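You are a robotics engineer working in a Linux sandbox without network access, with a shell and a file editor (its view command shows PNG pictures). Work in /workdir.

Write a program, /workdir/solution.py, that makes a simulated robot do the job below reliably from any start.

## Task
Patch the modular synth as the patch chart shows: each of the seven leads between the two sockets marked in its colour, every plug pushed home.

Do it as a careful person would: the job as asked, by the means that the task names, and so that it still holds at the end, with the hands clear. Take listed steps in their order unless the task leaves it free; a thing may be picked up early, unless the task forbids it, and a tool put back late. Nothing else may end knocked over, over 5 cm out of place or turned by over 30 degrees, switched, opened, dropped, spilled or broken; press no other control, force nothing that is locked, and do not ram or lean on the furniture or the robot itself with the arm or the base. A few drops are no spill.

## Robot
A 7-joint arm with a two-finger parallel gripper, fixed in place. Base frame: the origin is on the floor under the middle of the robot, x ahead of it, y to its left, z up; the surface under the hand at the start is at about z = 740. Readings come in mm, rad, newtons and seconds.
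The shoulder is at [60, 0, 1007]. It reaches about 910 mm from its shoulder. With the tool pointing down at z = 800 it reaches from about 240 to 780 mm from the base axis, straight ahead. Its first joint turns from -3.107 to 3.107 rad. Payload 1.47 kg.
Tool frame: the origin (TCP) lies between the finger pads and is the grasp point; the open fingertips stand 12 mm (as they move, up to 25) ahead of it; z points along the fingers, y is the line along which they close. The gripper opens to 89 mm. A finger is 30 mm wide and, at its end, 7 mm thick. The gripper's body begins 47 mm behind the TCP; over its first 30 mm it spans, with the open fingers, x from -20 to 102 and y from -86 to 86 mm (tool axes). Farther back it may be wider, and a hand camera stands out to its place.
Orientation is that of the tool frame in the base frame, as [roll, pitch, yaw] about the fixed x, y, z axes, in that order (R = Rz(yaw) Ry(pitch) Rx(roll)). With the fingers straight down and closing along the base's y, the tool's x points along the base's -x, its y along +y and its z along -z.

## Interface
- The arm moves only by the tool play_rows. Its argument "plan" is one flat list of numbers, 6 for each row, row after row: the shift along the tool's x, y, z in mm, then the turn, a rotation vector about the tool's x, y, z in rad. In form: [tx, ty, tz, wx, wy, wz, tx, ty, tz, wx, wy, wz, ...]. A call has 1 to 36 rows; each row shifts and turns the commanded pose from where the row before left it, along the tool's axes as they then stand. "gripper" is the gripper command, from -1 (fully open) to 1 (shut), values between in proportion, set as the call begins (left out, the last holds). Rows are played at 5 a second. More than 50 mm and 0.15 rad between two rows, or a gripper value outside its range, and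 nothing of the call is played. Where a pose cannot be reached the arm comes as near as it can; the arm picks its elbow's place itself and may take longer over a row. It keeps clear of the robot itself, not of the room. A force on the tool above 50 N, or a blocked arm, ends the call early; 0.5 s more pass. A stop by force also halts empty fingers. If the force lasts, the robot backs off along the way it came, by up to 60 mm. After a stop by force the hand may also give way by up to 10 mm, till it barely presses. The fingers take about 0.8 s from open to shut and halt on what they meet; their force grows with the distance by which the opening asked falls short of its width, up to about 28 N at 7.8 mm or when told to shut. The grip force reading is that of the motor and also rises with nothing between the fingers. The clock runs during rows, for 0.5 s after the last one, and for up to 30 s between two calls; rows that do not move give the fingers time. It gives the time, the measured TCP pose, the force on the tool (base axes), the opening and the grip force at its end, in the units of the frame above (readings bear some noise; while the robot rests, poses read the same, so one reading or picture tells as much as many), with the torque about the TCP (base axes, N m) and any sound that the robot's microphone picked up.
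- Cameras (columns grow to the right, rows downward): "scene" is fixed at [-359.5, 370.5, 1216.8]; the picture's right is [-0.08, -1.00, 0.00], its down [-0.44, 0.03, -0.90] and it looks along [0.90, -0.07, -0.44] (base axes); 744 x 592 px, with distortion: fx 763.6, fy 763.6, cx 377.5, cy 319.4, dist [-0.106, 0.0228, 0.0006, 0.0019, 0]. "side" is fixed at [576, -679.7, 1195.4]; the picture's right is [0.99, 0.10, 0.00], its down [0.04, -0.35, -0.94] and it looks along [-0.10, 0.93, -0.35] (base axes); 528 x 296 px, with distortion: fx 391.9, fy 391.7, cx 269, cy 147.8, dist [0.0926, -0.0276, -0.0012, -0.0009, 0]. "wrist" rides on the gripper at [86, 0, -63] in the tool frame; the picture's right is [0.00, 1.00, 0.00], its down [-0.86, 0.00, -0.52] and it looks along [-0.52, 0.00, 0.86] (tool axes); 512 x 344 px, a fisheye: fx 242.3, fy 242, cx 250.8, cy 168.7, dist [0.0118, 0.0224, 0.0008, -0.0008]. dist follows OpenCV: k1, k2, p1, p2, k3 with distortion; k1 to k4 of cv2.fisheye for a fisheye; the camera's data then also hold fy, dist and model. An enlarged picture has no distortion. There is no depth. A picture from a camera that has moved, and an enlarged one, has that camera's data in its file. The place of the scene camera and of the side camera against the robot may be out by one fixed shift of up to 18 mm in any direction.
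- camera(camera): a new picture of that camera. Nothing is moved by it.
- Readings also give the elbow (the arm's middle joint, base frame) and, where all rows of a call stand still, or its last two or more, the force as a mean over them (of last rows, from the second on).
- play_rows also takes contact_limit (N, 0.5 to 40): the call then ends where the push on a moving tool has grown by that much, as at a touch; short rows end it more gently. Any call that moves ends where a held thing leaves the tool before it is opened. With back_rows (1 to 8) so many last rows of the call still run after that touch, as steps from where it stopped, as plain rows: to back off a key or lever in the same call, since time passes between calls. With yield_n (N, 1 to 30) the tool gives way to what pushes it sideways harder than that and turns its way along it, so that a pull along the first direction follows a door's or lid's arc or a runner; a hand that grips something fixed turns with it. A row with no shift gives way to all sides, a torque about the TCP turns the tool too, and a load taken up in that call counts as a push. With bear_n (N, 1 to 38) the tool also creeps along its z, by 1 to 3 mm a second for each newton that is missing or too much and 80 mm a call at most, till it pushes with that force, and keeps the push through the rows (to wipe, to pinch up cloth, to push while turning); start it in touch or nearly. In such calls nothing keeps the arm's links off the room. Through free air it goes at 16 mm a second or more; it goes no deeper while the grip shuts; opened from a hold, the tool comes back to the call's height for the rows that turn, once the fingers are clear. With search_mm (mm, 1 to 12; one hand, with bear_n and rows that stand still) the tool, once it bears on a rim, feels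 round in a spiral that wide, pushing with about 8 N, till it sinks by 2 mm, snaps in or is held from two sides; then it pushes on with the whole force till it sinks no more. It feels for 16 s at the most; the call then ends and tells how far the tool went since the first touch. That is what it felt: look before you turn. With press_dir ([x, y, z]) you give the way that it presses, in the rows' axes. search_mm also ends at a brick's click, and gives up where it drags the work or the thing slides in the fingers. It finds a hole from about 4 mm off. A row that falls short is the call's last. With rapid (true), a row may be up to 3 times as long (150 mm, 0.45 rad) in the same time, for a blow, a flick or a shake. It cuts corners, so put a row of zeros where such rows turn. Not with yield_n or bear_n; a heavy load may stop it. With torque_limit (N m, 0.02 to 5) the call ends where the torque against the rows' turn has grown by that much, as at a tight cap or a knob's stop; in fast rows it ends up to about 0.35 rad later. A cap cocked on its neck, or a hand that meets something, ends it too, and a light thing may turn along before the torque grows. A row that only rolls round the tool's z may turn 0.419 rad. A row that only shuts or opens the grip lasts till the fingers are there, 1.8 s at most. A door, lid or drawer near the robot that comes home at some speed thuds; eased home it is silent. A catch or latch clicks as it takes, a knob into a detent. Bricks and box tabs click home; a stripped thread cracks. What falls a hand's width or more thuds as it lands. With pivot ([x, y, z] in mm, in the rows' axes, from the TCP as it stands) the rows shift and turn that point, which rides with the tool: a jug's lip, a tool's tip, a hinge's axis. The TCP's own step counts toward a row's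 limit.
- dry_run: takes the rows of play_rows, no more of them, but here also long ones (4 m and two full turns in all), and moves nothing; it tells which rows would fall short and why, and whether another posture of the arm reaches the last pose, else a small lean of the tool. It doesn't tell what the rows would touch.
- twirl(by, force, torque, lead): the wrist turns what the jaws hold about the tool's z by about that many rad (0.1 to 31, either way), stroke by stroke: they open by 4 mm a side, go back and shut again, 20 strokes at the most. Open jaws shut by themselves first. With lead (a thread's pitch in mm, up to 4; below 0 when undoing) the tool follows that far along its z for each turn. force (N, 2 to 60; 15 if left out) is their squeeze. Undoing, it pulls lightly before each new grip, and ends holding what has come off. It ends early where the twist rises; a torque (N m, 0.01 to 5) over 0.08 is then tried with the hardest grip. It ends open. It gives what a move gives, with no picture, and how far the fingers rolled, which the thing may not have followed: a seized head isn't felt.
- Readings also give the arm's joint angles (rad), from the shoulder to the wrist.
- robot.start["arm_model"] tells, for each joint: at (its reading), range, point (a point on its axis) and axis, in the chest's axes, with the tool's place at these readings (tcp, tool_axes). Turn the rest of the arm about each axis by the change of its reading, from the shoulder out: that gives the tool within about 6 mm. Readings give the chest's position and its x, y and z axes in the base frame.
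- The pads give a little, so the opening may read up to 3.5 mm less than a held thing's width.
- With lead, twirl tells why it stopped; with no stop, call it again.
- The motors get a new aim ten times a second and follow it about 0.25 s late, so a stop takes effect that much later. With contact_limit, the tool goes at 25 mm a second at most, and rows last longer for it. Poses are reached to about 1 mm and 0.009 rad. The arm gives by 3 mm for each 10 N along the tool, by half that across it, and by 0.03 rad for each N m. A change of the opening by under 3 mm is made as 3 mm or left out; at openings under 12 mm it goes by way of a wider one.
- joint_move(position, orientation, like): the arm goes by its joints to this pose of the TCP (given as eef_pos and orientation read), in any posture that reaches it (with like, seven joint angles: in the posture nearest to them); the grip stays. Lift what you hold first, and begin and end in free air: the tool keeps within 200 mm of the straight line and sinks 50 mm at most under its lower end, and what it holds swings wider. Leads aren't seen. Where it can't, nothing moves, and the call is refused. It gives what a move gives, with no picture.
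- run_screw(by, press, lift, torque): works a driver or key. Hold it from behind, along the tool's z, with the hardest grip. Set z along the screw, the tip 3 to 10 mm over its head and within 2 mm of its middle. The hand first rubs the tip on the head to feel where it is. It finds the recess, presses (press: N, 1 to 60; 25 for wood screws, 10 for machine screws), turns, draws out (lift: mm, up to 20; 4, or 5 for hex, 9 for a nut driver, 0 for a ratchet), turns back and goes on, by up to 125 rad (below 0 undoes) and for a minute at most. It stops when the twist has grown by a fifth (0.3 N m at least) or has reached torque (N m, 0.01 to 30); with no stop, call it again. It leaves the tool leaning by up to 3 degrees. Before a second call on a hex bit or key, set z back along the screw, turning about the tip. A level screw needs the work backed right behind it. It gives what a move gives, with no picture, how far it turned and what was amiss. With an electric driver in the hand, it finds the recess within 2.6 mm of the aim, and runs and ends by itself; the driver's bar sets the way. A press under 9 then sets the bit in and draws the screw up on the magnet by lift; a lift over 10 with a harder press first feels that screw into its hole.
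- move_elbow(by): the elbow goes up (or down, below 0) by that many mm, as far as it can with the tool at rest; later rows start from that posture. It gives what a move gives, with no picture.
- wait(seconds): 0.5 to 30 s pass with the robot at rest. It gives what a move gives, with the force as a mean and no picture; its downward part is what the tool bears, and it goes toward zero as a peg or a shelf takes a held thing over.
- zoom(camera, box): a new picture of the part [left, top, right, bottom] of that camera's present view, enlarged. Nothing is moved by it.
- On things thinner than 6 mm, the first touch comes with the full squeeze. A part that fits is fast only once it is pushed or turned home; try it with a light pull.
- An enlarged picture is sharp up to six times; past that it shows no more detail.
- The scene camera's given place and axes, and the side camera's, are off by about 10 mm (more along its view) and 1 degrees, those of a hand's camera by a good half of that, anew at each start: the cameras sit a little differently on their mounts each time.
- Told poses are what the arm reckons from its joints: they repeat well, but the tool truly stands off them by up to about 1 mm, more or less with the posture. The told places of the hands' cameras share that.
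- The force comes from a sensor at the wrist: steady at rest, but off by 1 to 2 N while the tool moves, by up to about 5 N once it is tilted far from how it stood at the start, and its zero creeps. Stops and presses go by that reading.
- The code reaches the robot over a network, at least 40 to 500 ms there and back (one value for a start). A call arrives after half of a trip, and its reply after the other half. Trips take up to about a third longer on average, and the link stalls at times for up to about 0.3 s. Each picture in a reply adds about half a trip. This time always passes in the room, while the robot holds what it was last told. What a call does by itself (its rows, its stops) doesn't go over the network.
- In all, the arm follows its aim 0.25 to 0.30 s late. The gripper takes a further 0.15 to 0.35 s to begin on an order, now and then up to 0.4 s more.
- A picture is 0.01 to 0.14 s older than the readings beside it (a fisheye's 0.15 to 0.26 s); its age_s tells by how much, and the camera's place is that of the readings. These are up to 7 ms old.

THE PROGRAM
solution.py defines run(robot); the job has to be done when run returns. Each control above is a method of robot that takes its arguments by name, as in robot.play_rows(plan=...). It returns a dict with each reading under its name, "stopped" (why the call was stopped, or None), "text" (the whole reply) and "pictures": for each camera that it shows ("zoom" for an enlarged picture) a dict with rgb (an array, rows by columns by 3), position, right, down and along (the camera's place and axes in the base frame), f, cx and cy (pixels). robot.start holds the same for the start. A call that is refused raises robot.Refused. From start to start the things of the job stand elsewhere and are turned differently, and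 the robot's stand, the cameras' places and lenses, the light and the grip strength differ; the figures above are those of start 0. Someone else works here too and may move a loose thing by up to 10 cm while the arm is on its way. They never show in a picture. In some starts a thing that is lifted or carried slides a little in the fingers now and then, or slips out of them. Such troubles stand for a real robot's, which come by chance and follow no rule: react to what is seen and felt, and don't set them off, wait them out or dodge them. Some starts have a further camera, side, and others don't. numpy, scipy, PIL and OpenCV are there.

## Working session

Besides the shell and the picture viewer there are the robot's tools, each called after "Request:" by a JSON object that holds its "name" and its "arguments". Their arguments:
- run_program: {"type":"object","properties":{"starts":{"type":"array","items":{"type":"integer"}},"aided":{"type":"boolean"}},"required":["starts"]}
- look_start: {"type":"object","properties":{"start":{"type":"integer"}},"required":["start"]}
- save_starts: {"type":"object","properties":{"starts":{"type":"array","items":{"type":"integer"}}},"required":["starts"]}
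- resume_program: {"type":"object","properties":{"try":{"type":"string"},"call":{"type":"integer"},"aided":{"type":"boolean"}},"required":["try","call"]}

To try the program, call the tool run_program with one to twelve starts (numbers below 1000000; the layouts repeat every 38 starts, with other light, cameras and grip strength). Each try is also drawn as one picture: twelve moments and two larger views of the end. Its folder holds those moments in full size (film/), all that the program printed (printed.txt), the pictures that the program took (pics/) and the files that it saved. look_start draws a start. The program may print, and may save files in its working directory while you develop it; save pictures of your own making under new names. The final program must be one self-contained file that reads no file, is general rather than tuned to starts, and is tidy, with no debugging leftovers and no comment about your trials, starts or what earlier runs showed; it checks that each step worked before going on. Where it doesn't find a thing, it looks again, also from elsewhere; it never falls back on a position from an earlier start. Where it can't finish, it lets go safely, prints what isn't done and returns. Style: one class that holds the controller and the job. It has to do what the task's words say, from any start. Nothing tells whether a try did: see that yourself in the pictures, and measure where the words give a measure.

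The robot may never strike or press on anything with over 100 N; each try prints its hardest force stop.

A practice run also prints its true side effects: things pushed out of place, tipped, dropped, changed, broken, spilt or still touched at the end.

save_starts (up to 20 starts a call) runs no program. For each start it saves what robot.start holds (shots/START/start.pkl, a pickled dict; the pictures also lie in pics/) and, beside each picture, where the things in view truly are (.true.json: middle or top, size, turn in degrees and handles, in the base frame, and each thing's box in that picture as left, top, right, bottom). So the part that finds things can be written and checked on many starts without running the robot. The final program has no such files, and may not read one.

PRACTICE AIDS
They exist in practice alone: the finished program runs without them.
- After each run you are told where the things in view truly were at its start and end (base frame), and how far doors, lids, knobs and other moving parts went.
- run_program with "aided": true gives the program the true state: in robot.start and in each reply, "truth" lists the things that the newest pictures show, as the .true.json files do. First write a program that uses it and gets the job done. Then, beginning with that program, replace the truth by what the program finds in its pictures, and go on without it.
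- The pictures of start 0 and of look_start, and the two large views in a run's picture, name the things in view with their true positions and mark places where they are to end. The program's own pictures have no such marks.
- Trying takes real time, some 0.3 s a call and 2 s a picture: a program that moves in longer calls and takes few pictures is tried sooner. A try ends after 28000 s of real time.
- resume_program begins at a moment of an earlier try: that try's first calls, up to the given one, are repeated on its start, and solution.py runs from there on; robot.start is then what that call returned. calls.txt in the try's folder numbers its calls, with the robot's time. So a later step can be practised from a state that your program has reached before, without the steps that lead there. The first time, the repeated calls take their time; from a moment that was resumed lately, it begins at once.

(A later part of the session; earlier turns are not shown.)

```bash
cd /workdir && cat src/30_plugs.py src/40_room.py src/45_grips.py
```

```text
# ---------------------------------------------------------------- seeing plugs

@dataclass
class Plug:
    """The middle of a barrel's front shoulder, and the way its pin points."""
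    p: np.ndarray
    a: np.ndarray

    def behind(self, length):
        return self.p - np.multiply.outer(length, self.a)

    @property
    def middle(self):
        return self.behind(BARREL_LENGTH / 2)

    @property
    def tip(self):
        return self.behind(-PIN_LENGTH)

    @property
    def back(self):
        return self.behind(PLUG_BACK)

    @property
    def bottom(self):
        """The height of the barrel's lowest point."""
        return self.behind([CHAMFER, BARREL_LENGTH])[:, 2].min() - BARREL_RADIUS * np.hypot(*self.a[:2])

    @property
    def on_table(self):
        """Whether it rests on the table, level or tipped a little by its cord."""
        return bool(abs(self.bottom - TABLE) < 3 and abs(self.a[2]) < 0.36)

    def out_of(self, frame):
        return Plug(frame.out(self.p), frame.R @ self.a)

    def into(self, frame):
        return Plug(frame.into(self.p), self.a @ frame.R)


def tint(rgb):
    """Shares of red and blue in a colour, and, counting less, its brightness."""
    rgb = np.asarray(rgb, np.float32)
    total = rgb.sum(-1)
    return np.stack([rgb[..., 0] / total, rgb[..., 2] / total, 0.09 * np.log(total)], -1)


def likenesses(view, grey):
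    """For each lead and pixel, 1 if it has the lead's colour, and 0 if another explains it better."""
    seen = tint((cv2.GaussianBlur(view.rgb.astype(np.float32), (0, 0), 0.7) + 2) / grey) - tint(WOOD)
    square = np.einsum("ijk,ijk->ij", seen, seen)
    shares, distances = [], []
    for way in tint([*COLOURS.values(), CHEEK, BLACK]) - tint(WOOD):
        shares.append(seen @ way / (way @ way))
        nearest = np.clip(shares[-1], 0.55, 1.25)
        distances.append(np.sqrt(np.abs(square + (way @ way) * nearest * (nearest - 2 * shares[-1]))))
    likes = {}
    for k, colour in enumerate(COLOURS):
        margin = np.min(distances[:k] + distances[k + 1:], 0) - distances[k]
        likes[colour] = np.clip(2.5 * shares[k] - 0.7, 0, 1) * np.clip(0.6 + margin / 0.03, 0, 1)
    return likes


def plug_scores(view, colour, places, ways):
    """How much the view looks like a plug (up to 1) with its shoulder at each place."""
    side = unit(np.cross(ways, places - view.frame.p))
    score = 1.0
    for coloured, weight, along, across in (
            (True, 0.7, (2, 7, 12, 17, 22), (-3.5,)), (True, 0.7, (2, 7, 12, 17, 22), (3.5,)),
            (True, 0.6, (27, 31, 35, 40), (0,)), (False, 0.8, (2, 9, 16, 23), (-8, 8)),
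            (False, 0.6, (33, 40), (-5, 5)), (False, 0.8, (-3.5, -8), (-3.2, 3.2))):
        s, w = (ticks.reshape(-1, 1) for ticks in np.meshgrid(along, across))
        values, valid = view.sample(places[:, None] - s * ways[:, None] + w * side[:, None], view.likes[colour])
        score = score * (1 - weight * np.where(valid, 1 - values if coloured else values, 0.5).mean(1))
    return score


def thick_spots(view, colour, count):
    """Pixels at which the colour lies as thick as on a barrel."""
    like = view.likes[colour]
    middle = view.rays(np.array(like.shape[::-1]) / 2)
    scale = view.focal[0] * max(-middle[2], 0.3) / (view.frame.p[2] - TABLE)
    spots = cv2.GaussianBlur(like, (0, 0), 3.5 * scale) - 0.8 * cv2.GaussianBlur(like, (0, 0), 10 * scale)
    rows, columns = np.nonzero((spots == ndimage.maximum_filter(spots, int(14 * scale) | 1)) & (spots > 0.22))
    return np.column_stack([columns, rows])[np.argsort(-spots[rows, columns])[:count]]


def way_of(bearing, pitch):
    return np.stack([np.cos(bearing) * np.cos(pitch), np.sin(bearing) * np.cos(pitch), np.sin(pitch)], -1)


def guess_plugs(views, colour, heights, pitches, count=10):
    """Plugs seen in the first view, as (score in all views, plug), best first.

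    Their barrels' middles are sought at these heights, and their pins at these pitches.
    """
    grid = np.stack(np.meshgrid(heights, np.radians(np.arange(0, 360, 15)), pitches, [-5, 0, 5], [0]), -1)
    spread = np.array([3.0 * (len(heights) > 1), 0.12, 0.15 * (len(pitches) > 1), 2.5, 1.5])
    random, eye, found = np.random.default_rng(0), views[0].frame.p, []
    for ray in views[0].rays(thick_spots(views[0], colour, count)):
        trials = grid.reshape(-1, 5)
        for shrink in (1, 0.7, 0.4, 0.25, 0):
            height, bearing, pitch, ahead, aside = trials.T
            ways = way_of(bearing, pitch)
            places = (eye + np.outer((height - eye[2]) / min(ray[2], -0.1), ray)
                      + (BARREL_LENGTH / 2 + ahead[:, None]) * ways
                      + aside[:, None] * way_of(bearing + np.pi / 2, 0 * pitch))
            scores = np.prod([plug_scores(view, colour, places, ways) for view in views], 0)
            best = np.argsort(-scores)[:5]
            trials = np.repeat(trials[best], 60, 0) + random.normal(size=(300, 5)) * spread * shrink
        found.append((scores[best[0]] ** (1 / len(views)), Plug(places[best[0]], ways[best[0]])))
    kept = []
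    for score, plug in sorted(found, key=lambda pair: -pair[0]):
        if all(np.linalg.norm(plug.middle - other.middle) > 9 for _, other in kept):
            kept.append((score, plug))
    return kept


def outline(plug, eye, whole=True):
    """Points on a plug's outline as seen from the eye, or only on its front; and points 1 mm outside."""
    sight = unit(plug.p - eye)
    side = unit(np.cross(plug.a, sight))
    facing, beyond = plug.a @ sight, np.cross(side, plug.a)
    along = np.r_[np.linspace(2, 22, 9), 24.5, 25.0, 29, 32, 34.5] if whole else np.linspace(1.5, 4.5, 3)
    radii, further = (np.interp(s, *PROFILE)[:, None] for s in (along, along + 0.1))
    taper = (further - radii) / 0.1
    rolled = np.clip(-taper * facing / np.sqrt(1.001 - facing ** 2), -0.8, 0.8)
    points, normals = [], []
    for sign in (1, -1):
        spokes = rolled * beyond + sign * np.sqrt(1 - rolled ** 2) * side
        points.append(plug.behind(along) + radii * spokes)
        normals.append(unit(spokes + taper * plug.a))
    angles = np.radians(np.outer([1, -1], np.linspace(6 if facing > 0 else 30, 60, 5))).reshape(-1, 1)
    spokes = -np.sign(facing) * np.cos(angles) * beyond + np.sin(angles) * side
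    normals.append(unit(np.cos(angles) * np.cross(sight, side) + np.sin(angles) * side * abs(facing)))
    wide = (normals[-1] * (spokes - plug.a)).sum(1, keepdims=True) > 0
    points.append(plug.p + (BARREL_RADIUS - CHAMFER) * spokes + wide * CHAMFER * (spokes - plug.a))
    points = np.vstack(points)
    return points, points + np.vstack(normals)


def edge_offsets(view, colour, plug, reach, whole):
    """How far outside its outline's points a plug's edge is seen (mm), and where one is seen."""
    points, outside = outline(plug, view.frame.p, whole)
    pixel = np.linalg.norm(plug.p - view.frame.p) / view.focal[0]
    step = pixel / 2
    gap = int(max(5, 0.5 / step))
    offsets = np.arange(-int(reach / step) - gap, int(reach / step) + gap + 1) * step
    lines = points[:, None] + offsets[:, None] * (outside - points)[:, None]
    rgb, valid = view.sample(lines, cv2.GaussianBlur(view.rgb.astype(np.float32), (0, 0), 1.0))
    own = view.sample(lines, view.likes[colour])[0]
    slope = np.linalg.norm(np.gradient(rgb, axis=1), axis=-1)[:, gap:-gap]
    strength = slope * own[:, :-2 * gap] * (1 - 0.7 * own[:, 2 * gap:])
    offsets = offsets[gap:-gap]
    peak = offsets[(strength / (1 + (offsets / reach) ** 2)).argmax(1)]
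    weights = slope ** 3 * (np.abs(offsets - peak[:, None]) < 2.2 * pixel) + 1e-9
    return weights @ offsets / weights.sum(1), valid.all(1) & (strength.max(1) > 0.4)


def fit_plug(views, colour, plug, prior=None, reaches=(3.0, 1.5, 0.9), whole=True):
    """The plug whose outline fits the views, and the share of its outline that is seen to fit.

    `prior` gives further errors of a plug, in spreads, from what else is known of it.
    """
    guess = plug
    tilt = axes(plug.a, np.cross(plug.a, views[0].frame.p - plug.p))

    def plug_of(x):
        a = unit(tilt @ [0.1 * x[3], 0.1 * x[4], 1.0])
        return Plug(guess.middle + 3 * x[:3] + a * BARREL_LENGTH / 2, a)

    def in_views(x):
        plug = plug_of(x)
        shifts = np.vstack([np.zeros(3), 0.7 * x[5:].reshape(-1, 3)])
        return [Plug(plug.p + shift, plug.a) for shift in shifts]

    def misfits(x, edges):
        parts = []
        for view, plug, (pixels, normals, seen) in zip(views, in_views(x), edges):
            at = view.project(outline(plug, view.frame.p, whole)[0])
            parts.append((((at - pixels) * normals).sum(1))[seen])
        return np.concatenate(parts)

    x = np.zeros(2 + 3 * len(views))
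    for reach in reaches:
        edges = []
        for view, plug in zip(views, in_views(x)):
            offsets, seen = edge_offsets(view, colour, plug, reach, whole)
            at, outside = (view.project(points) for points in outline(plug, view.frame.p, whole))
            scale = np.linalg.norm(outside - at, axis=1, keepdims=True) + 1e-9
            spread = np.hypot(0.35, scale * 0.06 * reach)
            edges.append((at + offsets[:, None] * (outside - at), (outside - at) / scale / spread, seen))
        x = optimize.least_squares(
            lambda x: np.r_[softened(misfits(x, edges)), x * np.where(np.arange(len(x)) < 5, 0.4, 1.0),
                            prior(plug_of(x)) if prior else []], x, max_nfev=12).x
    return plug_of(x), (np.abs(misfits(x, edges)) < 2.5).sum() / sum(len(edge[2]) for edge in edges)


def fit_rims(view, plug, spreads):
    """A held plug, seen from behind, by its three rims; and how plainly these show (from about 0.5 on, well).

    `spreads` tell how well its place along its axis, its place across it and its pitch were known.
    """
    side = unit(np.cross(plug.a, view.frame.p - plug.p))
    near = np.cross(side, plug.a)
    shifts, asides = np.arange(-8, 8.01, 0.08), np.arange(-1.5, 1.51, 0.15)
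    image = cv2.GaussianBlur(np.sqrt(view.rgb.astype(np.float32) + 4), (0, 0), 1.3)
    stations, profiles, places = np.array([CHAMFER, BARREL_LENGTH, PLUG_BACK]), [], []
    for along, radius, arc in zip(stations, np.interp(stations, *PROFILE), (0.9, 0.9, 1.5)):
        angles = np.linspace(-arc, arc, 17)[:, None]
        spokes = np.cos(angles) * near + np.sin(angles) * side
        middles = plug.behind(along) + shifts[:, None, None] * near + asides[:, None] * side
        inner, outer = (view.sample(middles.reshape(-1, 1, 3) + (radius + step) * spokes, image)[0]
                        for step in (-0.15, 0.15))
        contrast = np.linalg.norm(outer - inner, axis=-1).reshape(len(shifts), len(asides), -1)
        strength = np.log1p(contrast / 0.2).mean(-1)
        profiles.append(strength.max(1) - np.median(strength))
        places.append(middles[np.arange(len(shifts)), strength.argmax(1)])
    front, back = np.indices((len(shifts),) * 2)
    rear = np.round(front + (back - front) * (stations[1] - stations[0]) / (stations[2] - stations[0])).astype(int)
    pitch = (shifts[back] - shifts[front]) / PLUG_BACK
    rear_profile = ndimage.maximum_filter1d(profiles[1], 3)
    plain = np.cbrt(np.maximum(0.03, [profiles[0][front], rear_profile[rear], profiles[2][back]]).prod(0))
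    best = (plain / (1 + (pitch / 0.3) ** 2 + (shifts[rear] / 7) ** 2)).argmax()
    picks = front.flat[best], rear.flat[best], back.flat[best]
    seen = [view.project(places[k][pick - 1 + profiles[k][max(pick - 1, 0):pick + 2].argmax()])
            for k, pick in enumerate(picks)]
    scale = np.linalg.norm(plug.p - view.frame.p) / view.focal[0]

    def plug_of(x):
        a = unit(plug.a + x[2] * spreads[2] * near + x[4] * 0.02 * side)
        return Plug(plug.behind(17) + x[0] * spreads[0] * plug.a + x[1] * spreads[1] * near + x[3] * 0.3 * side + 17 * a, a)

    x = optimize.least_squares(lambda x: np.r_[
        ((view.project(plug_of(x).behind(stations)) - seen) * scale / [0.3, 0.08]).ravel(), x], np.zeros(5)).x
    return plug_of(x), plain.flat[best]


def resting_on(level, spread, known, angle_spread):
    """The prior of a plug that rests on a level surface, pitched about as known."""
    return lambda plug: [(plug.bottom - level) / spread, (plug.a[2] - known.a[2]) / angle_spread]


def near_to(known, eye, depth_spread, angle_spread):
    """The prior of a plug whose distance from the eye and whose direction are about known."""
    return lambda plug: np.r_[(plug.behind(20) - known.behind(20)) @ unit(known.p - eye) / depth_spread,
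                              (plug.a - known.a) / angle_spread]


def cord_points(views, colour):
    """Points of a lead's cord on which three views agree, and the way that it runs at each."""
    thin = [cv2.morphologyEx(view.likes[colour], cv2.MORPH_TOPHAT, np.ones((25, 25))) for view in views]
    pixels = np.argwhere(cv2.erode(thin[0], np.ones((3, 3))) > 0.5)[:, ::-1]
    if len(pixels) < 20:
        return np.zeros((0, 3)), np.zeros((0, 3))
    rays, eye = views[0].rays(pixels[::len(pixels) // 700 + 1]), views[0].frame.p
    heights = TABLE + np.arange(2, 190, 1.5)
    lines = eye + rays[:, None] * ((heights - eye[2]) / np.minimum(rays[:, 2:], -0.1))[..., None]
    agreement = np.prod([np.multiply(*view.sample(lines, cv2.GaussianBlur(image, (0, 0), 1.5)))
                         for view, image in zip(views[1:], thin[1:])], 0)
    points = lines[np.arange(len(lines)), agreement.argmax(1)][agreement.max(1) > 0.35]
    middles, ways = [], []
    for point in points[::3]:
        near = points[np.linalg.norm(points - point, axis=1) < 12]
        if len(near) >= 8:
            _, spreads, directions = np.linalg.svd(near - near.mean(0))
            if spreads[0] > 2.5 * spreads[1]:
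                middles.append(near.mean(0))
                ways.append(directions[0])
    return np.reshape(middles, (-1, 3)), np.reshape(ways, (-1, 3))


# ---------------------------------------------------------------- keeping clear of the room

def box_points(low, high, step):
    """Points all over the faces of a box."""
    ticks = [np.linspace(a, b, int(np.ceil((b - a) / step)) + 1) for a, b in zip(low, high)]
    points = np.stack(np.meshgrid(*ticks), -1).reshape(-1, 3)
    return points[((points == low) | (points == high)).any(1)]


def box_distance(points, low, high):
    out = np.maximum(np.subtract(low, points), np.subtract(points, high))
    return np.linalg.norm(np.maximum(out, 0), axis=-1) + np.minimum(out.max(-1), 0)


def hand_outline(opening):
    """Points on the hand, in the tool frame, and the room that each should have."""
    half = opening / 2
    fingers = np.vstack([box_points((-15, half, -10), (15, half + 8, CORNER[2]), 10),
                         box_points((-11, half, -25), (11, half + 16, 12), 16)])
    body = np.vstack([box_points(low, high, 22) for low, high in (
        ((-14, -max(54, half + 42), -75), (14, max(54, half + 42), -30)),
        ((-22, -53, -70), (22, 53, -42)), ((-32, -53, -110), (32, 53, -70)),
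        ((-39, -50, -180), (39, 50, -110)), ((-58, -22, -122), (-30, 22, -72)),
        ((72, -14, -92), (107, 14, -44)), ((40, -8, -122), (72, 8, -90)))])
    points = np.vstack([fingers, fingers * [1, -1, 1], body])
    return points, np.where(np.arange(len(points)) < 2 * len(fingers), 0.0, 4.0)


def link_spheres(joint_points, tool_places):
    """Centres of spheres of LINK_RADIUS that cover forearm and wrist."""
    elbow, wrist, flange = joint_points[:, 3], joint_points[:, 5], joint_points[:, 6]
    back = unit(flange - tool_places)
    return np.stack([elbow + (wrist - elbow) * share for share in (0.3, 0.55, 0.8, 1.0)]
                    + [flange + back * 50, flange + back * 95], 1)


@dataclass
class Room:
    """What stands in the way: table, synth, chart, standing plugs and the unknown to the sides."""
    synth: Frame
    chart: Frame
    column: np.ndarray
    plugs: tuple = ()

    def distance(self, points, near=None):
        """How far points are from all but the table; around `near` nothing unknown stands."""
        local = self.synth.into(points)
        gap = np.minimum(box_distance(local, (-CASE_U, CASE_V[0], -99), (CASE_U, CASE_V[1], 2)),
                         box_distance(local, (-170, KNOB_V - 12, 0), (170, KNOB_V + 12, 20)))
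        gap = np.minimum(gap, box_distance(self.chart.into(points), *CHART_BOX) - 6)
        gap = np.minimum(gap, np.maximum(np.linalg.norm(points[..., :2] - self.column[:2], axis=-1) - 55,
                                         points[..., 2] - self.column[2] - 55))
        for socket in self.plugs:
            off = local - socket_place(socket)
            radial = np.linalg.norm(off[..., :2], axis=-1) - BARREL_RADIUS
            gap = np.minimum(gap, np.maximum(radial, off[..., 2] - PLUG_BACK - 4))
        aside = np.maximum(WORK_U - np.abs(local[..., 0]), points[..., 2] - TABLE - UNKNOWN_HEIGHT)
        if near is not None:
            aside = np.maximum(aside, 115 - np.linalg.norm((points - near)[..., :2], axis=-1))
        return np.minimum(np.minimum(gap, aside), WORK_V - local[..., 1])

    def clearance(self, poses, opening, spheres=None, near=None):
        """The room to spare at each pose, for the hand and, if given, for the links' spheres."""
        outline, room = hand_outline(opening)
        points = np.array([pose.out(outline) for pose in poses])
        gap = (np.minimum(self.distance(points, near), points[..., 2] - TABLE + 4) - room).min(1)
        if spheres is not None:
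            links = np.minimum(self.distance(spheres, near), spheres[..., 2] - TABLE)
            gap = np.minimum(gap, links.min(1) - LINK_RADIUS)
        return gap

    def hides(self, eye, point):
        line = point + np.linspace(0.06, 1, 40)[:, None] * (eye - point)
        return self.distance(line, point).min() < 0


def glide(start, goal):
    """Poses, a row apart, straight from start to goal."""
    twist = turn_between(start.R, goal.R)
    count = int(max(np.linalg.norm(goal.p - start.p) / 45, np.linalg.norm(twist) / 0.135)) + 1
    return [Frame(start.p + (goal.p - start.p) * share, turn(twist * share) @ start.R)
            for share in np.arange(1, count + 1) / count]


def rows_along(start, poses):
    rows = []
    for pose in poses:
        rows.append(np.r_[start.into(pose.p), turn_between(start.R, pose.R) @ start.R])
        start = pose
    return rows


class Litter:
    """A map of where each lead was last seen to lie on the table."""
    CELL, LOW, HIGH = 4.0, np.array([-200.0, -800.0]), np.array([900.0, 800.0])

    def __init__(self):
        columns, rows = ((self.HIGH - self.LOW) / self.CELL).astype(int)
        self.maps = {colour: np.zeros((rows, columns), bool) for colour in COLOURS}

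    def note(self, view, grey):
        grid = plane_grid(upright(0, 0, TABLE + 3, 0), *(np.arange(low, high, self.CELL)
                                                         for low, high in zip(self.LOW, self.HIGH)))
        rgb, valid = view.sample(grid)
        valid &= rgb.sum(-1) > 0.33 * grey.sum()
        for colour, like in view.likes.items():
            self.maps[colour][valid] = view.sample(grid, cv2.dilate(like, np.ones((3, 3))))[0][valid] > 0.6

    def bends_left(self, colour, plug):
        """Whether, looking the way its pin points, more of a plug's lead lies to its left than to its right."""
        offsets = self.LOW + self.CELL * np.argwhere(self.maps[colour])[:, ::-1] - plug.middle[:2]
        near = offsets[np.linalg.norm(offsets, axis=1) < 180]
        return (near @ np.cross(UP, plug.a)[:2]).sum() > 0

    def at(self, points, but):
        """Whether any lead but one lies at these points."""
        others = np.any([seen for colour, seen in self.maps.items() if colour != but], 0)
        cells = np.round((points[..., :2] - self.LOW) / self.CELL).astype(int)
        return others[np.clip(cells[..., 1], 0, len(others) - 1), np.clip(cells[..., 0], 0, others.shape[1] - 1)]


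# ---------------------------------------------------------------- grips

def lowest_corner(pose):
    """The height of the lowest corner of the fingertips, opened for a plug."""
    return pose.out([[x, y * (GAP / 2 + 7), CORNER[2]] for x in (-15, 15) for y in (-1, 1)])[:, 2].min()


@dataclass(frozen=True)
class Grip:
    """How the hand holds a barrel: at an angle to it, the camera on the pin's side (1) or the cord's."""
    angle: float
    side: int
    along: float
    roll: float = 0.0

    def down(self, plug):
        return turn(plug.a * self.roll) @ unit(plug.a * plug.a[2] - UP)

    def on(self, plug):
        """The hand's pose: the fingertips' lowest corner so far along the plug, past its axis or on the table."""
        eased = Plug(plug.p, unit(plug.a * [1, 1, 0.5])) if plug.on_table else plug
        down, c, s = self.down(eased), np.cos(self.angle), np.sin(self.angle)
        R = axes(eased.a * c + down * s, self.side * (eased.a * s - down * c))
        corner = CORNER * [self.side * (1 if c >= 0 else -1), 1, 1]
        pose = Frame(plug.behind(self.along) + GRIP_DEPTH * down - R @ corner, R)
        if plug.on_table:
            return pose.shifted(UP * (TABLE + BARREL_RADIUS - GRIP_DEPTH - lowest_corner(pose)))
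        return pose

    def before(self, plug):
        """The pose from which the hand takes a last look and closes in."""
        pose = self.on(plug)
        return pose.shifted(-45 * pose.R[:, 2] - 10 * self.down(plug))


def centred(angle):
    """How far along a plug the fingertips' lowest corner is when the pads are centred on its barrel."""
    slope = np.tan(angle)
    return BARREL_LENGTH / 2 + np.clip(GRIP_DEPTH * (slope - 1 / slope) / 2, -15, 15)


PLUGGING = Grip(np.radians(75), -1, 28.0)


def grips_on(plug):
    """Grips for plugging, and others by which a plug can only be moved about, each with what speaks against it."""
    rolls = np.radians([0, -8, 8] if plug.on_table else [0, -15, 15, -35, 35, -60, 60, -90, 90])
    grips = [(0.0, PLUGGING)] + [
        (3 + 0.8 * np.cos(angle) ** 2 + 0.04 * shift, Grip(angle, side, centred(angle) + shift))
        for angle, shift, side in product(np.radians([45, 60, 75, 89, 105, 120, 135]), (0, 7), (1, -1))]
    return [(cost + abs(roll) * (5 if plug.on_table else 0.4), replace(grip, roll=roll))
            for (cost, grip), roll in product(grips, rolls)]


def underfoot(views, pose):
    """How much of any lead lies where the fingers of this pose come down."""
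    x, y = np.meshgrid(np.linspace(-15, 15, 11), [-19, -15, -11.5, -8.5, 8.5, 11.5, 15, 19])
    ends = pose.out(np.stack([x, y, np.full_like(x, CORNER[2])], -1)).reshape(-1, 3)
    lowest = ends[:, 2].min()
    backs = ends[ends[:, 2] < lowest + 1] - np.array([3, 6, 9, 12])[:, None, None] * pose.R[:, 2]
    points = np.vstack([ends, *backs])
    points = points[points[:, 2] < lowest + 6] * [1, 1, 0] + UP * (lowest + 3)
    seen = [np.max([view.sample(points[None], like)[0] for like in view.likes.values()], 0) for view in views]
    return np.sqrt(6 * np.min(seen, 0).mean())


def lead_order(patch):
    """The leads in an order that fills a back socket, where possible, before the one in front of it."""
    order, left = [], dict(patch)
    while left:
        waiting = {socket for pair in left.values() for socket in pair}
        order.append(min(left, key=lambda name: (
            sum((1, column) in waiting - set(left[name]) for row, column in left[name] if row == 0),
            -sum(row for row, _ in left[name]), min(column for _, column in left[name]))))
        del left[order[-1]]
    return order
```

```bash
cd /workdir && cat src/60_job.py src/62_find.py
```

```text
# ---------------------------------------------------------------- the controller and the job

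class Failed(Exception):
    """A step did not work."""


class NoWay(Failed):
    """A move was not begun, for want of reach or room."""


class Patcher:
    def __init__(self, robot):
        self.robot = robot
        self.chain = Chain.of(robot.start)
        self.bias = np.zeros(3)
        self.held = None
        self.grip = None
        self.note(robot.start)
        self.wrist = View.of(robot.start["pictures"]["wrist"])
        self.eye = Frame(self.tool.into(self.wrist.frame.p), self.tool.R.T @ self.wrist.frame.R)
        self.mount = np.zeros(6)
        self.room = None
        self.sightings = []
        self.grey = None
        self.patch = {}
        self.hints = {colour: [] for colour in COLOURS}
        self.litter = Litter()
        self.seated = set()
        self.random = np.random.default_rng(0)
        self.doubt = 0.0

    # ------------------------------------------------------------ moving

    def note(self, reply):
        self.reply = reply
        self.tool = Frame(reply["eef_pos"] + self.bias,
                          Rotation.from_euler("xyz", reply["orientation"]).as_matrix())
        self.joints = np.array(reply["joint angles"], float)
        self.force = np.array(reply["wrist_force"], float)
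        self.opening = reply["gripper_width"]
        if self.held and self.opening < 2:
            raise Failed("the plug slipped out of the fingers")

    def play(self, rows, opening=None, **options):
        """Play rows; returns why they were stopped, if they were."""
        if opening is not None and abs(opening - self.opening) > 1.5:
            options["gripper"] = float(np.clip(1 - opening / 44.5, -1, 1))
        for first in range(0, len(rows), 36):
            self.note(self.robot.play_rows(plan=np.ravel(rows[first:first + 36]).tolist(), **options))
            if self.reply["stopped"]:
                return self.reply["stopped"]
        return None

    def follow(self, poses, still=0, **options):
        return self.play(rows_along(self.tool, poses) + [np.zeros(6)] * still, **options)

    def spare(self, postures, opening, near=None):
        """The room to spare for hand and links in each of these postures."""
        places, facings, points, _ = self.chain.forward(postures)
        return self.room.clearance([Frame(*pose) for pose in zip(places, facings)], opening,
                                   link_spheres(points, places), near)

    def stops_along(self, track, opening, near, need):
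        """Few places on a track between which the joints can go straight, or None if it isn't clear."""
        places = self.chain.forward(track)[0]
        ends = self.spare(track[[0, -1]], opening, near)
        stops = [0]
        while stops[-1] < len(track) - 1:
            for k in range(len(track) - 1, stops[-1], -3):
                line = np.linspace(track[stops[-1]], track[k], k - stops[-1] + 1)
                at = self.chain.forward(line)[0]
                off = np.linalg.norm(at[:, None] - places, axis=-1)
                if off.min(1).max() > (25 if self.held else 80) or at[:, 2].min() < at[[0, -1], 2].min() - 25:
                    continue
                if (self.spare(line, opening, near) >= np.minimum((ends + 0.12 * off[:, [0, -1]]).min(1) - 3, need)).all():
                    stops.append(k)
                    break
            else:
                return None
        return stops[1:]

    def hop(self, pose, posture):
        """Go by the joints to a pose; returns whether the robot found a way."""
        try:
            self.note(self.robot.joint_move(position=(pose.p - self.bias).tolist(), like=posture.tolist(),
                                            orientation=Rotation.from_matrix(pose.R).as_euler("xyz").tolist()))
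        except self.robot.Refused:
            return False
        if self.reply["stopped"]:
            raise Failed(self.reply["stopped"])
        return True

    def go_along(self, track, stops, goal):
        """Hop from stop to stop, or to places beside them; where the robot finds no way, go straight by rows."""
        poses = self.chain.poses(track[:-1]) + [goal]
        for stop in stops:
            beside = [k for k in stop + np.array([0, 2, -2, 4, -4]) if 0 < k < stops[-1]]
            if not any(self.hop(poses[k], track[k]) for k in (beside if stop < stops[-1] else [stop])):
                line = glide(self.tool, poses[stop])
                if (np.abs(track[stop] - self.joints).max() > 1.6
                        or self.room.clearance(line, self.opening, near=goal.p).min() < 0):
                    return False
                if self.follow(line):
                    raise Failed(self.reply["stopped"])
        return True

    def travel(self, goal, opening=None, near=None, tethered=False, like=None):
        """Go through free air to a pose, in an easy posture or in one like a given one."""
        width = max(self.opening, opening or 0)
        like, pull = (self.joints, 0.4 if tethered else 0.08) if like is None else (like, 1.0)
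        last, cost = self.chain.postures([goal], like, pull)
        refusals = 0
        for need, height, bowed in product((18, 8, 0), (0, 50, 100) if tethered else (0, 70, 150, 260), (False, True)):
            if not np.isfinite(cost[0]) or refusals > 2:
                break
            track = self.chain.sweep(self.joints, last[0], height, bowed)
            stops = self.stops_along(track, width, near, need)
            if stops and self.go_along(track, stops, goal):
                if opening is not None and abs(opening - self.opening) > 1.5:
                    self.play([np.zeros(6)] * 4, opening)
                return
            refusals += bool(stops)
        raise NoWay("there is no clear way")

    # ------------------------------------------------------------ looking

    def eye_pose(self, target, distance, R, slant=0.3):
        """The pose with this orientation whose camera sees the target, past the fingertips."""
        return Frame(target - R @ (self.eye.p + distance * np.array([-np.sin(slant), 0, np.cos(slant)])), R)

    def picture(self, target, radius):
        """An enlarged picture of what lies around a target; the tool's reading is tied to the camera's."""
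        told = Frame(self.tool.out(self.eye.p), self.tool.R @ self.eye.R)
        camera = mounted(replace(self.wrist, frame=told), self.mount)
        size = np.array(camera.rgb.shape[1::-1])
        middle = np.clip(camera.project(target), 20, size - 20)
        half = max(22.0, camera.focal[0] * np.arctan2(radius, np.linalg.norm(target - camera.frame.p)))
        reach = np.minimum([half, 0.7 * half], np.minimum(middle, size - middle))
        box = np.round(np.r_[middle - reach, middle + reach]).astype(int).tolist()
        view = View.of(self.robot.zoom(camera="wrist", box=box)["pictures"]["zoom"])
        R = view.frame.R @ self.eye.R.T
        self.tool = Frame(view.frame.p - R @ self.eye.p, R)
        self.bias = self.tool.p - self.reply["eef_pos"]
        view = mounted(view, self.mount)
        if self.grey is not None:
            view.likes = likenesses(view, self.grey)
        return view

    def view_from(self, pose, target, radius, opening=None):
        self.travel(pose, opening, near=target)
        self.play([np.zeros(6)])
        return self.picture(target, radius)

    def look_at(self, target, distance, radius, unlike=(), opening=None):
        """Look down on a place from an easy pose that is unlike those of some earlier views."""
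        outward = np.cross(-UP, unit(target * [1, 1, 0]))[:2]
        poses = [self.eye_pose(target, distance, from_stance(np.r_[outward * lean, camera]))
                 for camera in stance(self.tool.R)[2] + np.radians(np.arange(0, 360, 30))
                 for lean in (-0.2, 0.0, 0.25, 0.5)]
        postures, cost = self.chain.postures(poses)
        cost[self.spare(postures, max(self.opening, opening or 0), target) < 20] = np.inf
        for k, pose in enumerate(poses):
            eye = pose.out(self.eye.p)
            sight = unit(eye - target)
            cost[k] += (0.15 * np.abs(postures[k] - self.joints).max() + 2 * (1 - sight[2])
                        + 3 * self.room.hides(eye, target + UP * 8)
                        + sum(3 * max(0, 1 - np.linalg.norm(sight - unit(view.frame.p - target)) / 0.45)
                              for view in unlike))
        for k in np.argsort(cost)[:4]:
            if np.isfinite(cost[k]):
                try:
                    view = self.view_from(poses[k], target, radius, opening)
                except Failed:
                    continue
                self.litter.note(view, self.grey)
                return view
        raise Failed("no pose to look from")

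    # ------------------------------------------------------------ learning the scene

    def front_pose(self, target, distance, side, lean, slant):
        """A pose that sees the target from in front of the synth, turned so far to the side."""
        camera = bearing_of(-self.room.synth.R[:, 1]) + np.radians(side)
        return self.eye_pose(target, distance, leaning(camera, np.radians(lean)), slant)

    def sight_synth(self, view, reach):
        """Add the sockets in a view to the sightings, and fit synth and camera to all of these."""
        guess = synth_near(view, self.room.synth, reach)[0]
        found = find_sockets(view, guess, 10)
        if len(found) < 6:
            return False
        sightings = self.sightings + [(unmounted(view, self.mount), found)]
        synth, mount, misfit = fit_synth(sightings, self.room.synth if self.sightings else guess)
        if misfit > 0.12:
            return False
        self.sightings, self.room.synth, self.mount = sightings, synth, mount
        return True

    def find_synth(self):
        """Find the synth in the pictures at hand, then by looking around, and fit it coarsely."""
        pictures = self.robot.start["pictures"]
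        views = [View.of(pictures[name]) for name in ("scene", "wrist")]
        for bearing in (None, 0.0, 0.8, -0.8):
            if bearing is not None:
                self.travel(Frame(450 * heading(bearing) + UP * (TABLE + 380), leaning(bearing + 1.5, 0)))
                views = [View.of(self.robot.camera(camera=name)["pictures"][name]) for name in ("scene", "wrist")]
            for guess in synth_candidates(views, 2):
                self.room = Room(guess, chart_frame(guess, 0, 215, 0), self.chain.points[0])
                try:
                    view = self.view_from(self.front_pose(guess.p, 340, 60, -5, 0.3), guess.p, 240)
                except Failed:
                    continue
                self.sightings = []
                if self.sight_synth(view, 60):
                    self.grey = light_grey(view, self.room.synth)
                    return
        raise Failed("the synth was not found")

    def read_patch(self):
        """Find the chart and read which two sockets each colour joins."""
        self.room.chart = chart_frame(self.room.synth, 0, 215, 0)
        for side, distance in ((15, 420), (0, 400), (-20, 380), (25, 380)):
            target = self.room.chart.p
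            try:
                view = self.view_from(self.front_pose(target, distance, side, -42, 0.42), target, 310)
            except Failed:
                continue
            chart, fit = find_chart(view, self.room.synth)
            if fit > 0.55:
                self.room.chart = chart
                marked = read_chart(view, chart)
                if fit > 0.75 and len(marked) == len(COLOURS) and all(len(pair) == 2 for pair in marked.values()):
                    return marked
        raise Failed("the chart could not be read")

    def calibrate(self):
        """Look at the sockets from above and from poses like those of the work, to learn how the camera sits."""
        for u, distance, side, lean in ((40, 230, 90, 25), (-40, 230, -90, 25), (-90, 170, -30, -30),
                                        (0, 190, 25, -35), (90, 170, 35, -30)):
            target = self.room.synth.out([u, 0, 0])
            with suppress(NoWay):
                view = self.view_from(self.front_pose(target, distance, side, lean, 0.42), target, 0.62 * distance)
                self.sight_synth(view, 30 if len(self.sightings) < 3 else 8)
        if len(self.sightings) < 4:
            raise Failed("the sockets could not be measured")

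    # ------------------------------------------------------------ finding loose plugs

    def anchor(self, colour):
        """The back of the lead's plug that is in a socket already, or None."""
        for socket in self.patch[colour]:
            if socket in self.room.plugs:
                return self.room.synth.out(socket_place(socket) + UP * PLUG_BACK)
        return None

    def is_free(self, colour):
        return self.anchor(colour) is None

    def likely_place(self, colour):
        """Where a plug that was not found is likeliest to be."""
        if self.is_free(colour):
            cells = np.argwhere(self.litter.maps[colour])[:, ::-1]
            return np.r_[self.litter.LOW + self.litter.CELL * np.median(cells, 0), TABLE] if len(cells) else self.room.synth.p
        return self.anchor(colour) - 100 * self.room.synth.R[:, 1] - 60 * UP

    def is_loose(self, colour, plug):
        """Whether a loose plug of this lead could be there."""
        u, v, _ = self.room.synth.into(plug.middle)
        anchor = self.anchor(colour)
        if anchor is not None and not 45 < np.linalg.norm(plug.middle - anchor) < 380:
            return False
        return abs(u) < 480 and abs(v) < 330 and self.room.distance(plug.middle[None], plug.middle)[0] > -2

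    def survey(self, places=((-290, -10), (0, -150), (290, -10)), distance=400):
        """Look over the table and note where each lead's plugs seem to be."""
        seen = {colour: [] for colour in COLOURS}
        for u, v in places:
            try:
                view = self.look_at(self.room.synth.out([u, v, -PANEL_HEIGHT]), distance, 0.72 * distance, opening=GAP)
            except Failed:
                continue
            for colour in COLOURS:
                for level in (TABLE, TABLE + PANEL_HEIGHT):
                    for score, plug in guess_plugs([view], colour, [level + BARREL_RADIUS], [0.0], 6):
                        hidden = self.room.hides(view.frame.p, plug.middle)
                        on_top = self.room.distance(plug.middle[None] - UP * 20, plug.middle)[0] < 10
                        if score > 0.4 and self.is_loose(colour, plug) and not hidden and (level == TABLE or on_top):
                            seen[colour].append((score - 0.2 * (level > TABLE), plug.middle))
        for colour, spots in seen.items():
            self.hints[colour] = []
            for _, place in sorted(spots, key=lambda spot: -spot[0]):
                if all(np.linalg.norm(place - other) > 70 for other in self.hints[colour]):
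                    self.hints[colour].append(place)

    def plugs_near(self, colour, target):
        """The lead's loose plugs around a place, each with the two views that show it."""
        views = [self.look_at(target, 290, 150, opening=GAP)]
        for _ in range(2):
            views.append(self.look_at(target, 270, 140, views, GAP))
            found = []
            for pair in ([views[-1], earlier] for earlier in views[:-1]):
                for score, plug in guess_plugs(pair, colour, TABLE + np.arange(5.5, 90, 7),
                                               np.radians([-75, -50, -25, 0, 25]), 6):
                    if score > 0.45 and self.is_loose(colour, plug):
                        plug, share = fit_plug(pair, colour, plug)
                        if plug.bottom < TABLE + 3:
                            plug, share = fit_plug(pair, colour, plug, resting_on(TABLE, 0.4, plug, 0.1), (1.5, 0.9))
                        if share > 0.6 and score + share > 1.35:
                            found.append((plug, pair))
            if found:
                return found
        return []

    def locate(self, colour):
        """Look for the lead's loose plugs where they were last, then all over the table."""
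        for places in (None, ((0, -120), (-290, -10), (290, -10)), ((-170, 30), (170, 30), (-250, -170), (250, -170))):
            if places:
                self.survey(places)
            for target in self.hints[colour][:3]:
                try:
                    found = self.plugs_near(colour, target)
                except Failed:
                    continue
                if found:
                    self.hints[colour] = [found[0][0].middle]
                    return found
        return []
```

```bash
cd /workdir && cat src/64_take.py src/66_plug.py src/68_main.py
```

```text
    # ------------------------------------------------------------ taking a plug

    def awkwardness(self, poses, opening, near=None):
        """The strain of the easiest posture at each pose; infinite where there is no room."""
        cost = np.full(len(poses), np.inf)
        free = np.flatnonzero(self.room.clearance(poses, opening, near=near) > 1) if poses else []
        if len(free):
            postures, strain = self.chain.postures([poses[k] for k in free])
            cost[free] = np.where(self.spare(postures, opening, near) > 1, strain, np.inf)
        return cost

    def best_grip(self, colour, found):
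        """The best plug among those found, with the best grip on it; None if there is no room for any."""
        options = []
        for plug, views in found:
            grips = grips_on(plug)
            poses = [grip.on(plug) for _, grip in grips]
            strains = np.maximum(self.awkwardness(poses, GAP, plug.middle),
                                 self.awkwardness([grip.before(plug) for _, grip in grips], GAP, plug.middle))
            for (cost, grip), pose, strain in zip(grips, poses, strains):
                if strain < 3:
                    cost += strain + 2 * underfoot(views, pose) + 0.3 * (not plug.on_table)
                    options.append((cost + self.doubt * self.random.random(), plug, grip))
        return min(options, key=lambda option: option[0])[1:] if options else None

    def nudge(self, goal, tolerance):
        """Correct the tool's pose until it is within a tolerance of a goal close by."""
        for _ in range(3):
            self.follow(glide(self.tool, goal), 2)
            if self.reply["stopped"]:
                raise Failed(self.reply["stopped"])
            if np.linalg.norm(self.tool.out(CORNER) - goal.out(CORNER)) < tolerance:
                return

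    def feel(self, way, length, limit=3.0, step=1.0):
        """Go straight on in small steps; returns whether something was touched."""
        count = int(np.ceil(length / step))
        return bool(self.play([np.r_[way @ self.tool.R * length / count, 0, 0, 0]] * count, contact_limit=limit))

    def shift(self, by, **options):
        return self.follow(glide(self.tool, self.tool.shifted(by)), **options)

    def close_on(self, colour, plug, grip):
        """Close the fingers on a plug, given in the tool frame."""
        self.play([np.zeros(6)] * 2, opening=0)
        self.held, self.grip = Plug(plug.p * [1, 0, 1], unit(plug.a * [1, 0, 1])), grip
        if not 8.5 < self.opening < 12:
            raise Failed(f"the fingers did not close on the {colour} plug's barrel")

    def grasp(self, colour, plug, grip):
        """Take a last look at a plug, feel for what it lies on, and close the fingers on it."""
        view = self.view_from(grip.before(plug), plug.middle, 42, GAP)
        seen, share = fit_plug([view], colour, plug, near_to(plug, view.frame.p, 1.0, 0.04), (5.0, 2.5, 1.2))
        if share < 0.45 or np.linalg.norm(seen.middle - plug.middle) > 7:
            raise Failed(f"the {colour} plug is not where it was")
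        plug = seen if seen.on_table == plug.on_table else Plug(seen.p * [1, 1, 0] + plug.p * UP, plug.a)
        pose, down = grip.on(plug), -UP if plug.on_table else grip.down(plug)
        self.nudge(pose.shifted(-16 * down), 1.5)
        self.shift(pose.p - 6 * down - self.tool.p)
        touched = self.feel(down, 9 if plug.on_table else 6, step=1.2)
        if (pose.p - self.tool.p) @ down > 3.2:
            raise Failed(f"the fingers met something beside the {colour} plug")
        if touched:
            self.shift(-0.7 * down)
        self.close_on(colour, plug.into(pose), grip)

    def release(self):
        """Open the fingers and draw them back."""
        self.play([np.zeros(6)] * 3, opening=GAP)
        self.held = None
        self.follow(glide(self.tool, self.tool.shifted(UP * 16))
                    + glide(self.tool.shifted(UP * 16), self.tool.shifted(UP * 40 - 30 * self.tool.R[:, 2])))

    def holding_at(self, place, R):
        return Frame(place - R @ self.held.middle, R)

    def hoist(self):
        """Lift the whole lead by the held plug, and take it around the synth to its front."""
        synth, R = self.room.synth, leaning(stance(self.tool.R)[2], 0)
        above = self.tool.out(self.held.middle) * [1, 1, 0]
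        above = above * np.clip(np.linalg.norm(above), 270, 620) / np.linalg.norm(above) + UP * (TABLE + HANGING)
        self.travel(self.holding_at(above, R), near=self.tool.p)
        u, v, w = synth.into(above)
        if v > -90 and abs(u) > 150:
            self.travel(self.holding_at(synth.out([np.sign(u) * max(abs(u), 250), -130, w]), R))

    def lay_out(self, landing, goal, R):
        """Let the other plug of a free lead come down at a landing, and draw the held one on toward a goal."""
        self.hoist()
        for share, height in ((0, HANGING), (0.1, HANGING - 110), (0.5, 160)):
            place = (landing + share * (goal - landing)) * [1, 1, 0] + UP * (TABLE + height)
            with suppress(NoWay):
                self.travel(self.holding_at(place, R), tethered=share > 0)

    def handy_spot(self, colour):
        """A way for the held plug to lie before the synth from which it can be taken for plugging."""
        synth, anchor = self.room.synth, self.anchor(colour)
        u, v, angle = (ticks.ravel() for ticks in np.meshgrid(
            np.arange(-270, 271, 30), np.arange(-200, -89, 25), np.radians(np.arange(0, 360, 30))))
        p, a = synth.out(np.column_stack([u, v, 0 * u + BARREL_RADIUS - PANEL_HEIGHT])), way_of(angle, 0 * u)
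        along, across = (ticks.reshape(-1, 1, 1) for ticks in np.mgrid[-25:61:4, -24:25:4])
        costs = 25 * self.litter.at(p - along * a + across * np.cross(UP, a), colour).mean(0)
        costs += np.linalg.norm(p - self.tool.p, axis=1) / 400 + self.doubt * self.random.random(len(p))
        if anchor is None:
            costs += np.abs(synth.into(p - TRAIL * a)[:, :2] - [0, -150]) @ [1 / 300, 1 / 40]
        else:
            cord = p - PLUG_BACK * a - anchor
            length = np.linalg.norm(cord, axis=1)
            costs += (np.abs(length - TETHER + 20) / 40 + 9 * (length > TETHER) + 1 - (unit(cord) * a).sum(1)
                      + np.maximum(0, v + 150) / 60)
        spots = [Plug(p[k], a[k]) for k in np.argsort(costs)[:120]]
        costs = np.sort(costs)[:120] + sum(self.awkwardness([grip.on(spot) for spot in spots], GAP + 12)
                                           for grip in (PLUGGING, replace(self.grip, roll=0.0)))
        return spots[costs.argmin()]

    def lift(self):
        self.shift(UP * 30 - 25 * self.tool.R[:, 2])

    def lay_down(self, colour):
        """Set the held plug down on a handy spot before the synth."""
        spot = self.handy_spot(colour)
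        pose = replace(self.grip, roll=0.0).on(spot)
        if self.is_free(colour):
            self.lay_out(spot.behind(TRAIL), spot.middle, pose.R)
        else:
            self.shift(UP * max(0, TABLE + 125 - self.tool.p[2]))
            self.travel(pose.shifted(UP * 90), tethered=True)
        self.travel(pose.shifted(UP * 25), tethered=True)
        self.hints[colour] = [spot.middle]
        self.follow(glide(self.tool, pose.shifted(UP * 6)))
        self.feel(-UP, 9, step=1.5)

    def tug(self, colour, target):
        """Take a lead by its cord, near a plug that the fingers cannot get at, and draw it out before the synth."""
        synth, anchor, views = self.room.synth, self.anchor(colour), []
        for _ in range(3):
            views.append(self.look_at(target, 300, 170, views, GAP))
        options = []
        for point, way in zip(*cord_points(views, colour)):
            tips = point * [1, 1, 0] + UP * max(point[2] - 8, TABLE + 1)
            for camera, roll in product(bearing_of(way) + np.array([0, np.pi]), (0, -0.25, 0.25)):
                R = turn(heading(camera) * roll) @ leaning(camera, 0)
                pose = Frame(tips - R[:, 2] * CORNER[2], R)
                cost = np.linalg.norm(point - target) / 60 + 2 * abs(roll) + self.doubt * self.random.random()
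                if anchor is None or np.linalg.norm(point - anchor) > 70:
                    options.append((cost, point, pose.shifted(UP * max(0, TABLE + 1 - lowest_corner(pose)))))
        costs = [cost for cost, _, _ in options] + self.awkwardness([pose for _, _, pose in options], GAP + 8, target)
        if not np.isfinite(costs).any():
            raise Failed(f"the {colour} lead cannot be reached")
        _, point, pose = options[costs.argmin()]
        self.travel(pose.shifted(-70 * pose.R[:, 2]), GAP, near=point)
        self.nudge(pose.shifted(-12 * pose.R[:, 2]), 2.0)
        self.feel(pose.R[:, 2], 13, step=1.5)
        self.play([np.zeros(6)] * 2, opening=0)
        local = synth.into(point)
        if anchor is None:
            goal = [np.clip(local[0], -200, 200), -170]
            self.travel(self.tool.shifted(UP * 240), near=point)
            self.travel(self.tool.shifted(synth.out([*goal, 0]) - synth.out([*local[:2], 0])), tethered=True)
        else:
            root = synth.into(anchor)[:2]
            span = np.clip(np.linalg.norm(local[:2] - root), 150, 200)
            goal = root + span * unit(unit(local[:2] - root) + [0, -2.0])
            self.shift(UP * max(15, 45 - local[2]), contact_limit=4)
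            self.shift(synth.out([*goal, 0]) - synth.out([*local[:2], 0]), contact_limit=4)
        if synth.into(self.tool.p)[1] < CASE_V[0] - 55:
            self.shift(UP * (TABLE + 18 - lowest_corner(self.tool)), contact_limit=4)
        self.hints[colour] = [self.tool.p * [1, 1, 0] + UP * TABLE]
        self.release()

    def take(self, colour):
        """Get a plug of this lead into the grip for plugging."""
        for _ in range(4):
            found = self.locate(colour)
            choice = self.best_grip(colour, found)
            if choice is None:
                self.tug(colour, found[0][0].back if found else self.likely_place(colour))
                continue
            self.grasp(colour, *choice)
            if replace(self.grip, roll=0.0) == PLUGGING:
                return
            self.lift()
            self.lay_down(colour)
            self.release()
        raise Failed(f"the {colour} plug could not be taken")

    def check_held(self, spreads):
        """See how the held plug sits in the fingers now; returns whether it was seen."""
        guess = self.held.out_of(self.tool)
        plug, plain = fit_rims(self.picture(guess.behind(8), 22), guess, spreads)
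        if plain > 0.5:
            self.held = plug.into(self.tool)
        return plain > 0.5

    # ------------------------------------------------------------ plugging in

    def presenting(self, tip, camera):
        """The pose in which the held plug stands upright with its tip at a place."""
        R = leaning(camera, PLUGGING.angle)
        R = turn(np.cross(R @ self.held.a, -UP)) @ R
        return Frame(tip - R @ self.held.tip, R)

    def pushing(self, shoulder):
        """The pose, as the hand stands, with the fingers' lower edges just behind the barrel of a standing plug."""
        return Frame(shoulder + UP * (BARREL_LENGTH + 4) - self.tool.R @ LEDGE, self.tool.R)

    def approach_to(self, socket):
        """The hand's heading that leaves most room, and is easiest, for plugging into a socket; and the posture."""
        place = self.room.synth.out(socket_place(socket))
        sides = np.radians(np.arange(-50, 51, 10))
        cameras = bearing_of(self.room.synth.R[:, 1]) + sides
        poses = [self.presenting(place - UP * (DETENT - 4), camera) for camera in cameras]
        postures, cost = self.chain.postures(poses)
        cost += 0.5 * np.abs(sides) + np.maximum(0, 3 - self.spare(postures, NARROW))
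        return cameras[cost.argmin()], postures[cost.argmin()]

    def bring(self, colour):
        """Take the held plug to above its socket; returns the socket and the hand's heading there.

        A lead's first plug goes where its cord then bends by itself toward the other socket.
        """
        synth, anchor = self.room.synth, self.anchor(colour)
        way = 1 if self.litter.bends_left(colour, self.held.out_of(self.tool)) else -1
        socket = min(set(self.patch[colour]) - set(self.room.plugs), key=lambda end: (way * end[1], -end[0]))
        self.lift()
        self.check_held((2.0, 1.0, 0.12))
        camera, posture = self.approach_to(socket)
        place, level = synth.out(socket_place(socket)), leaning(camera, PLUGGING.angle - np.pi / 2)
        if anchor is None:
            landing = synth.out([socket_place(socket)[0] + 120 * way, -190, 0])
            self.lay_out(landing, place, level)
            self.hints[colour] = [landing * [1, 1, 0] + UP * TABLE]
        else:
            self.shift(UP * max(0, TABLE + 130 - self.tool.p[2]) + 30 * unit(anchor - self.tool.p))
        with suppress(NoWay):
            self.travel(self.holding_at(place - 60 * synth.R[:, 1] + UP * 95, level), tethered=True)
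        self.travel(self.presenting(place + UP * 60, camera), tethered=True, like=posture)
        self.nudge(self.presenting(place + UP * 22, camera), 3.0)
        return socket, camera

    def socket_in(self, view, socket, reach):
        """Where a socket is, by the bare sockets that a close view shows around it."""
        synth = self.room.synth
        near = [other for other in SOCKETS if abs(other[1] - socket[1]) <= 2 and other not in self.room.plugs]
        found = find_sockets(view, synth, reach, near)
        if not found:
            raise Failed("no socket is seen")
        places, pixels = synth.out([socket_place(other) for other in found]), np.array(list(found.values()))
        scale = view.frame.into(places)[:, 2:] / view.focal

        def misfits(shift):
            return np.r_[softened(((view.project(places + shift) - pixels) * scale).ravel() / 0.07),
                         shift / [reach, reach, 1.0]]

        shift = optimize.least_squares(misfits, np.zeros(3)).x
        return synth.out(socket_place(socket)) + shift, found

    def aim(self, socket, reach):
        """Look at the held plug and the socket under it; returns where the socket is."""
        place, found = self.socket_in(self.picture(self.room.synth.out(socket_place(socket)), 55), socket, reach)
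        self.check_held((1.5, 0.7, 0.08))
        return place

    def depth_in(self, place):
        return place[2] - self.tool.out(self.held.tip)[2]

    def set_in(self, colour, socket, camera):
        """Set the held plug into a socket down to the detent, pecking where the hole is likeliest."""
        place = self.aim(socket, 15)
        self.nudge(self.presenting(place + UP * 9, camera), 2.0)
        place = self.aim(socket, 5)
        along, across = np.meshgrid(np.arange(-5, 5.1, 0.25), np.arange(-3, 3.1, 0.25))
        holes = place + along[..., None] * heading(camera) + across[..., None] * heading(camera + np.pi / 2)
        prior = (1 + (along / 1.3) ** 2 + (across / 1.0) ** 2) ** -2
        belief = prior.copy()
        for _ in range(10):
            best = np.unravel_index(cv2.GaussianBlur(belief, (0, 0), 2.5).argmax(), belief.shape)
            self.nudge(self.presenting(holes[best] + UP * 2.5, camera), 0.4)
            self.feel(-UP, 8)
            self.feel(-UP, DETENT + 6 - self.depth_in(place), 10)
            self.check_held((0.7, 0.7, 0.05))
            if self.depth_in(place) > DETENT - 3:
                return place
            sight = unit(self.held.tip - self.eye.p)
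            slide = np.clip(self.depth_in(place) - RIM_DEPTH, -4, 4) / (self.tool.R @ sight)[2]
            self.held = Plug(self.held.p + slide * sight, self.held.a)
            missed = np.linalg.norm((holes - self.tool.out(self.held.tip))[..., :2], axis=-1)
            belief *= 1 - 0.9 * np.exp(-missed ** 4)
            self.shift(UP * 5)
        raise Failed(f"the {colour} plug did not find its socket")

    def push_home(self, place, depth):
        """Take a standing plug behind its barrel and push until it is down; returns whether it is."""
        self.held = None
        self.play([np.zeros(6)] * 3, opening=NARROW)
        self.nudge(self.pushing(place + UP * (PIN_LENGTH - depth)), 0.8)
        self.play([np.zeros(6)] * 2, opening=0)
        if not 4.5 < self.opening < 9:
            raise Failed("the plug did not stay in its socket")
        rock = np.r_[unit(self.tool.R[:, 2] * [1, 1, 0]) @ self.tool.R, 0, 0, 0]
        for force, rocks in ((14, 0), (22, 0), (30, 0), (38, 0), (38, 1)):
            rows = np.outer([1, 1, -1, -1, -1, -1, 1, 1] if rocks else [0] * 6, 1.3 * rock)
            self.play(rows, bear_n=force, yield_n=6, press_dir=(-UP @ self.tool.R).tolist())
            home = self.tool.out(LEDGE)[2] < place[2] + BARREL_LENGTH + 2
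            if home:
                break
        home = home and 5 < self.opening < 8.5
        self.shift(UP * 0.2 * max(0, self.force[2]))
        self.play([np.zeros(6)] * 3, opening=NARROW)
        self.shift(UP * 8 - 30 * self.tool.R[:, 2])
        return home

    def plug_in(self, colour):
        """Put the next plug of a lead into its socket."""
        self.take(colour)
        socket, camera = self.bring(colour)
        place = self.set_in(colour, socket, camera)
        home = self.push_home(place, np.clip(self.depth_in(place), DETENT, PIN_LENGTH))
        self.room.plugs += (socket,)
        if home:
            self.seated.add(socket)

    # ------------------------------------------------------------ the whole job

    def prepare(self):
        self.find_synth()
        self.patch = self.read_patch()
        self.calibrate()
        self.survey()

    def let_go(self, colour):
        """After a step has failed: put down what is held, and lift the open hand clear."""
        if self.held and self.opening > 8:
            with suppress(Failed):
                self.lay_down(colour)
        self.held = None
        self.hints[colour].insert(0, self.tool.out(CORNER) * [1, 1, 0] + UP * TABLE)
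        self.release()

    def patch_lead(self, colour, failures):
        """Plug in what is loose of a lead, until so many steps have failed."""
        self.doubt = 0.0
        while failures and not set(self.patch[colour]) <= set(self.room.plugs):
            try:
                self.plug_in(colour)
                self.doubt = 0.0
            except Failed as trouble:
                print(f"{colour} lead: {trouble}")
                self.let_go(colour)
                self.doubt += 0.5
                failures -= 1
```

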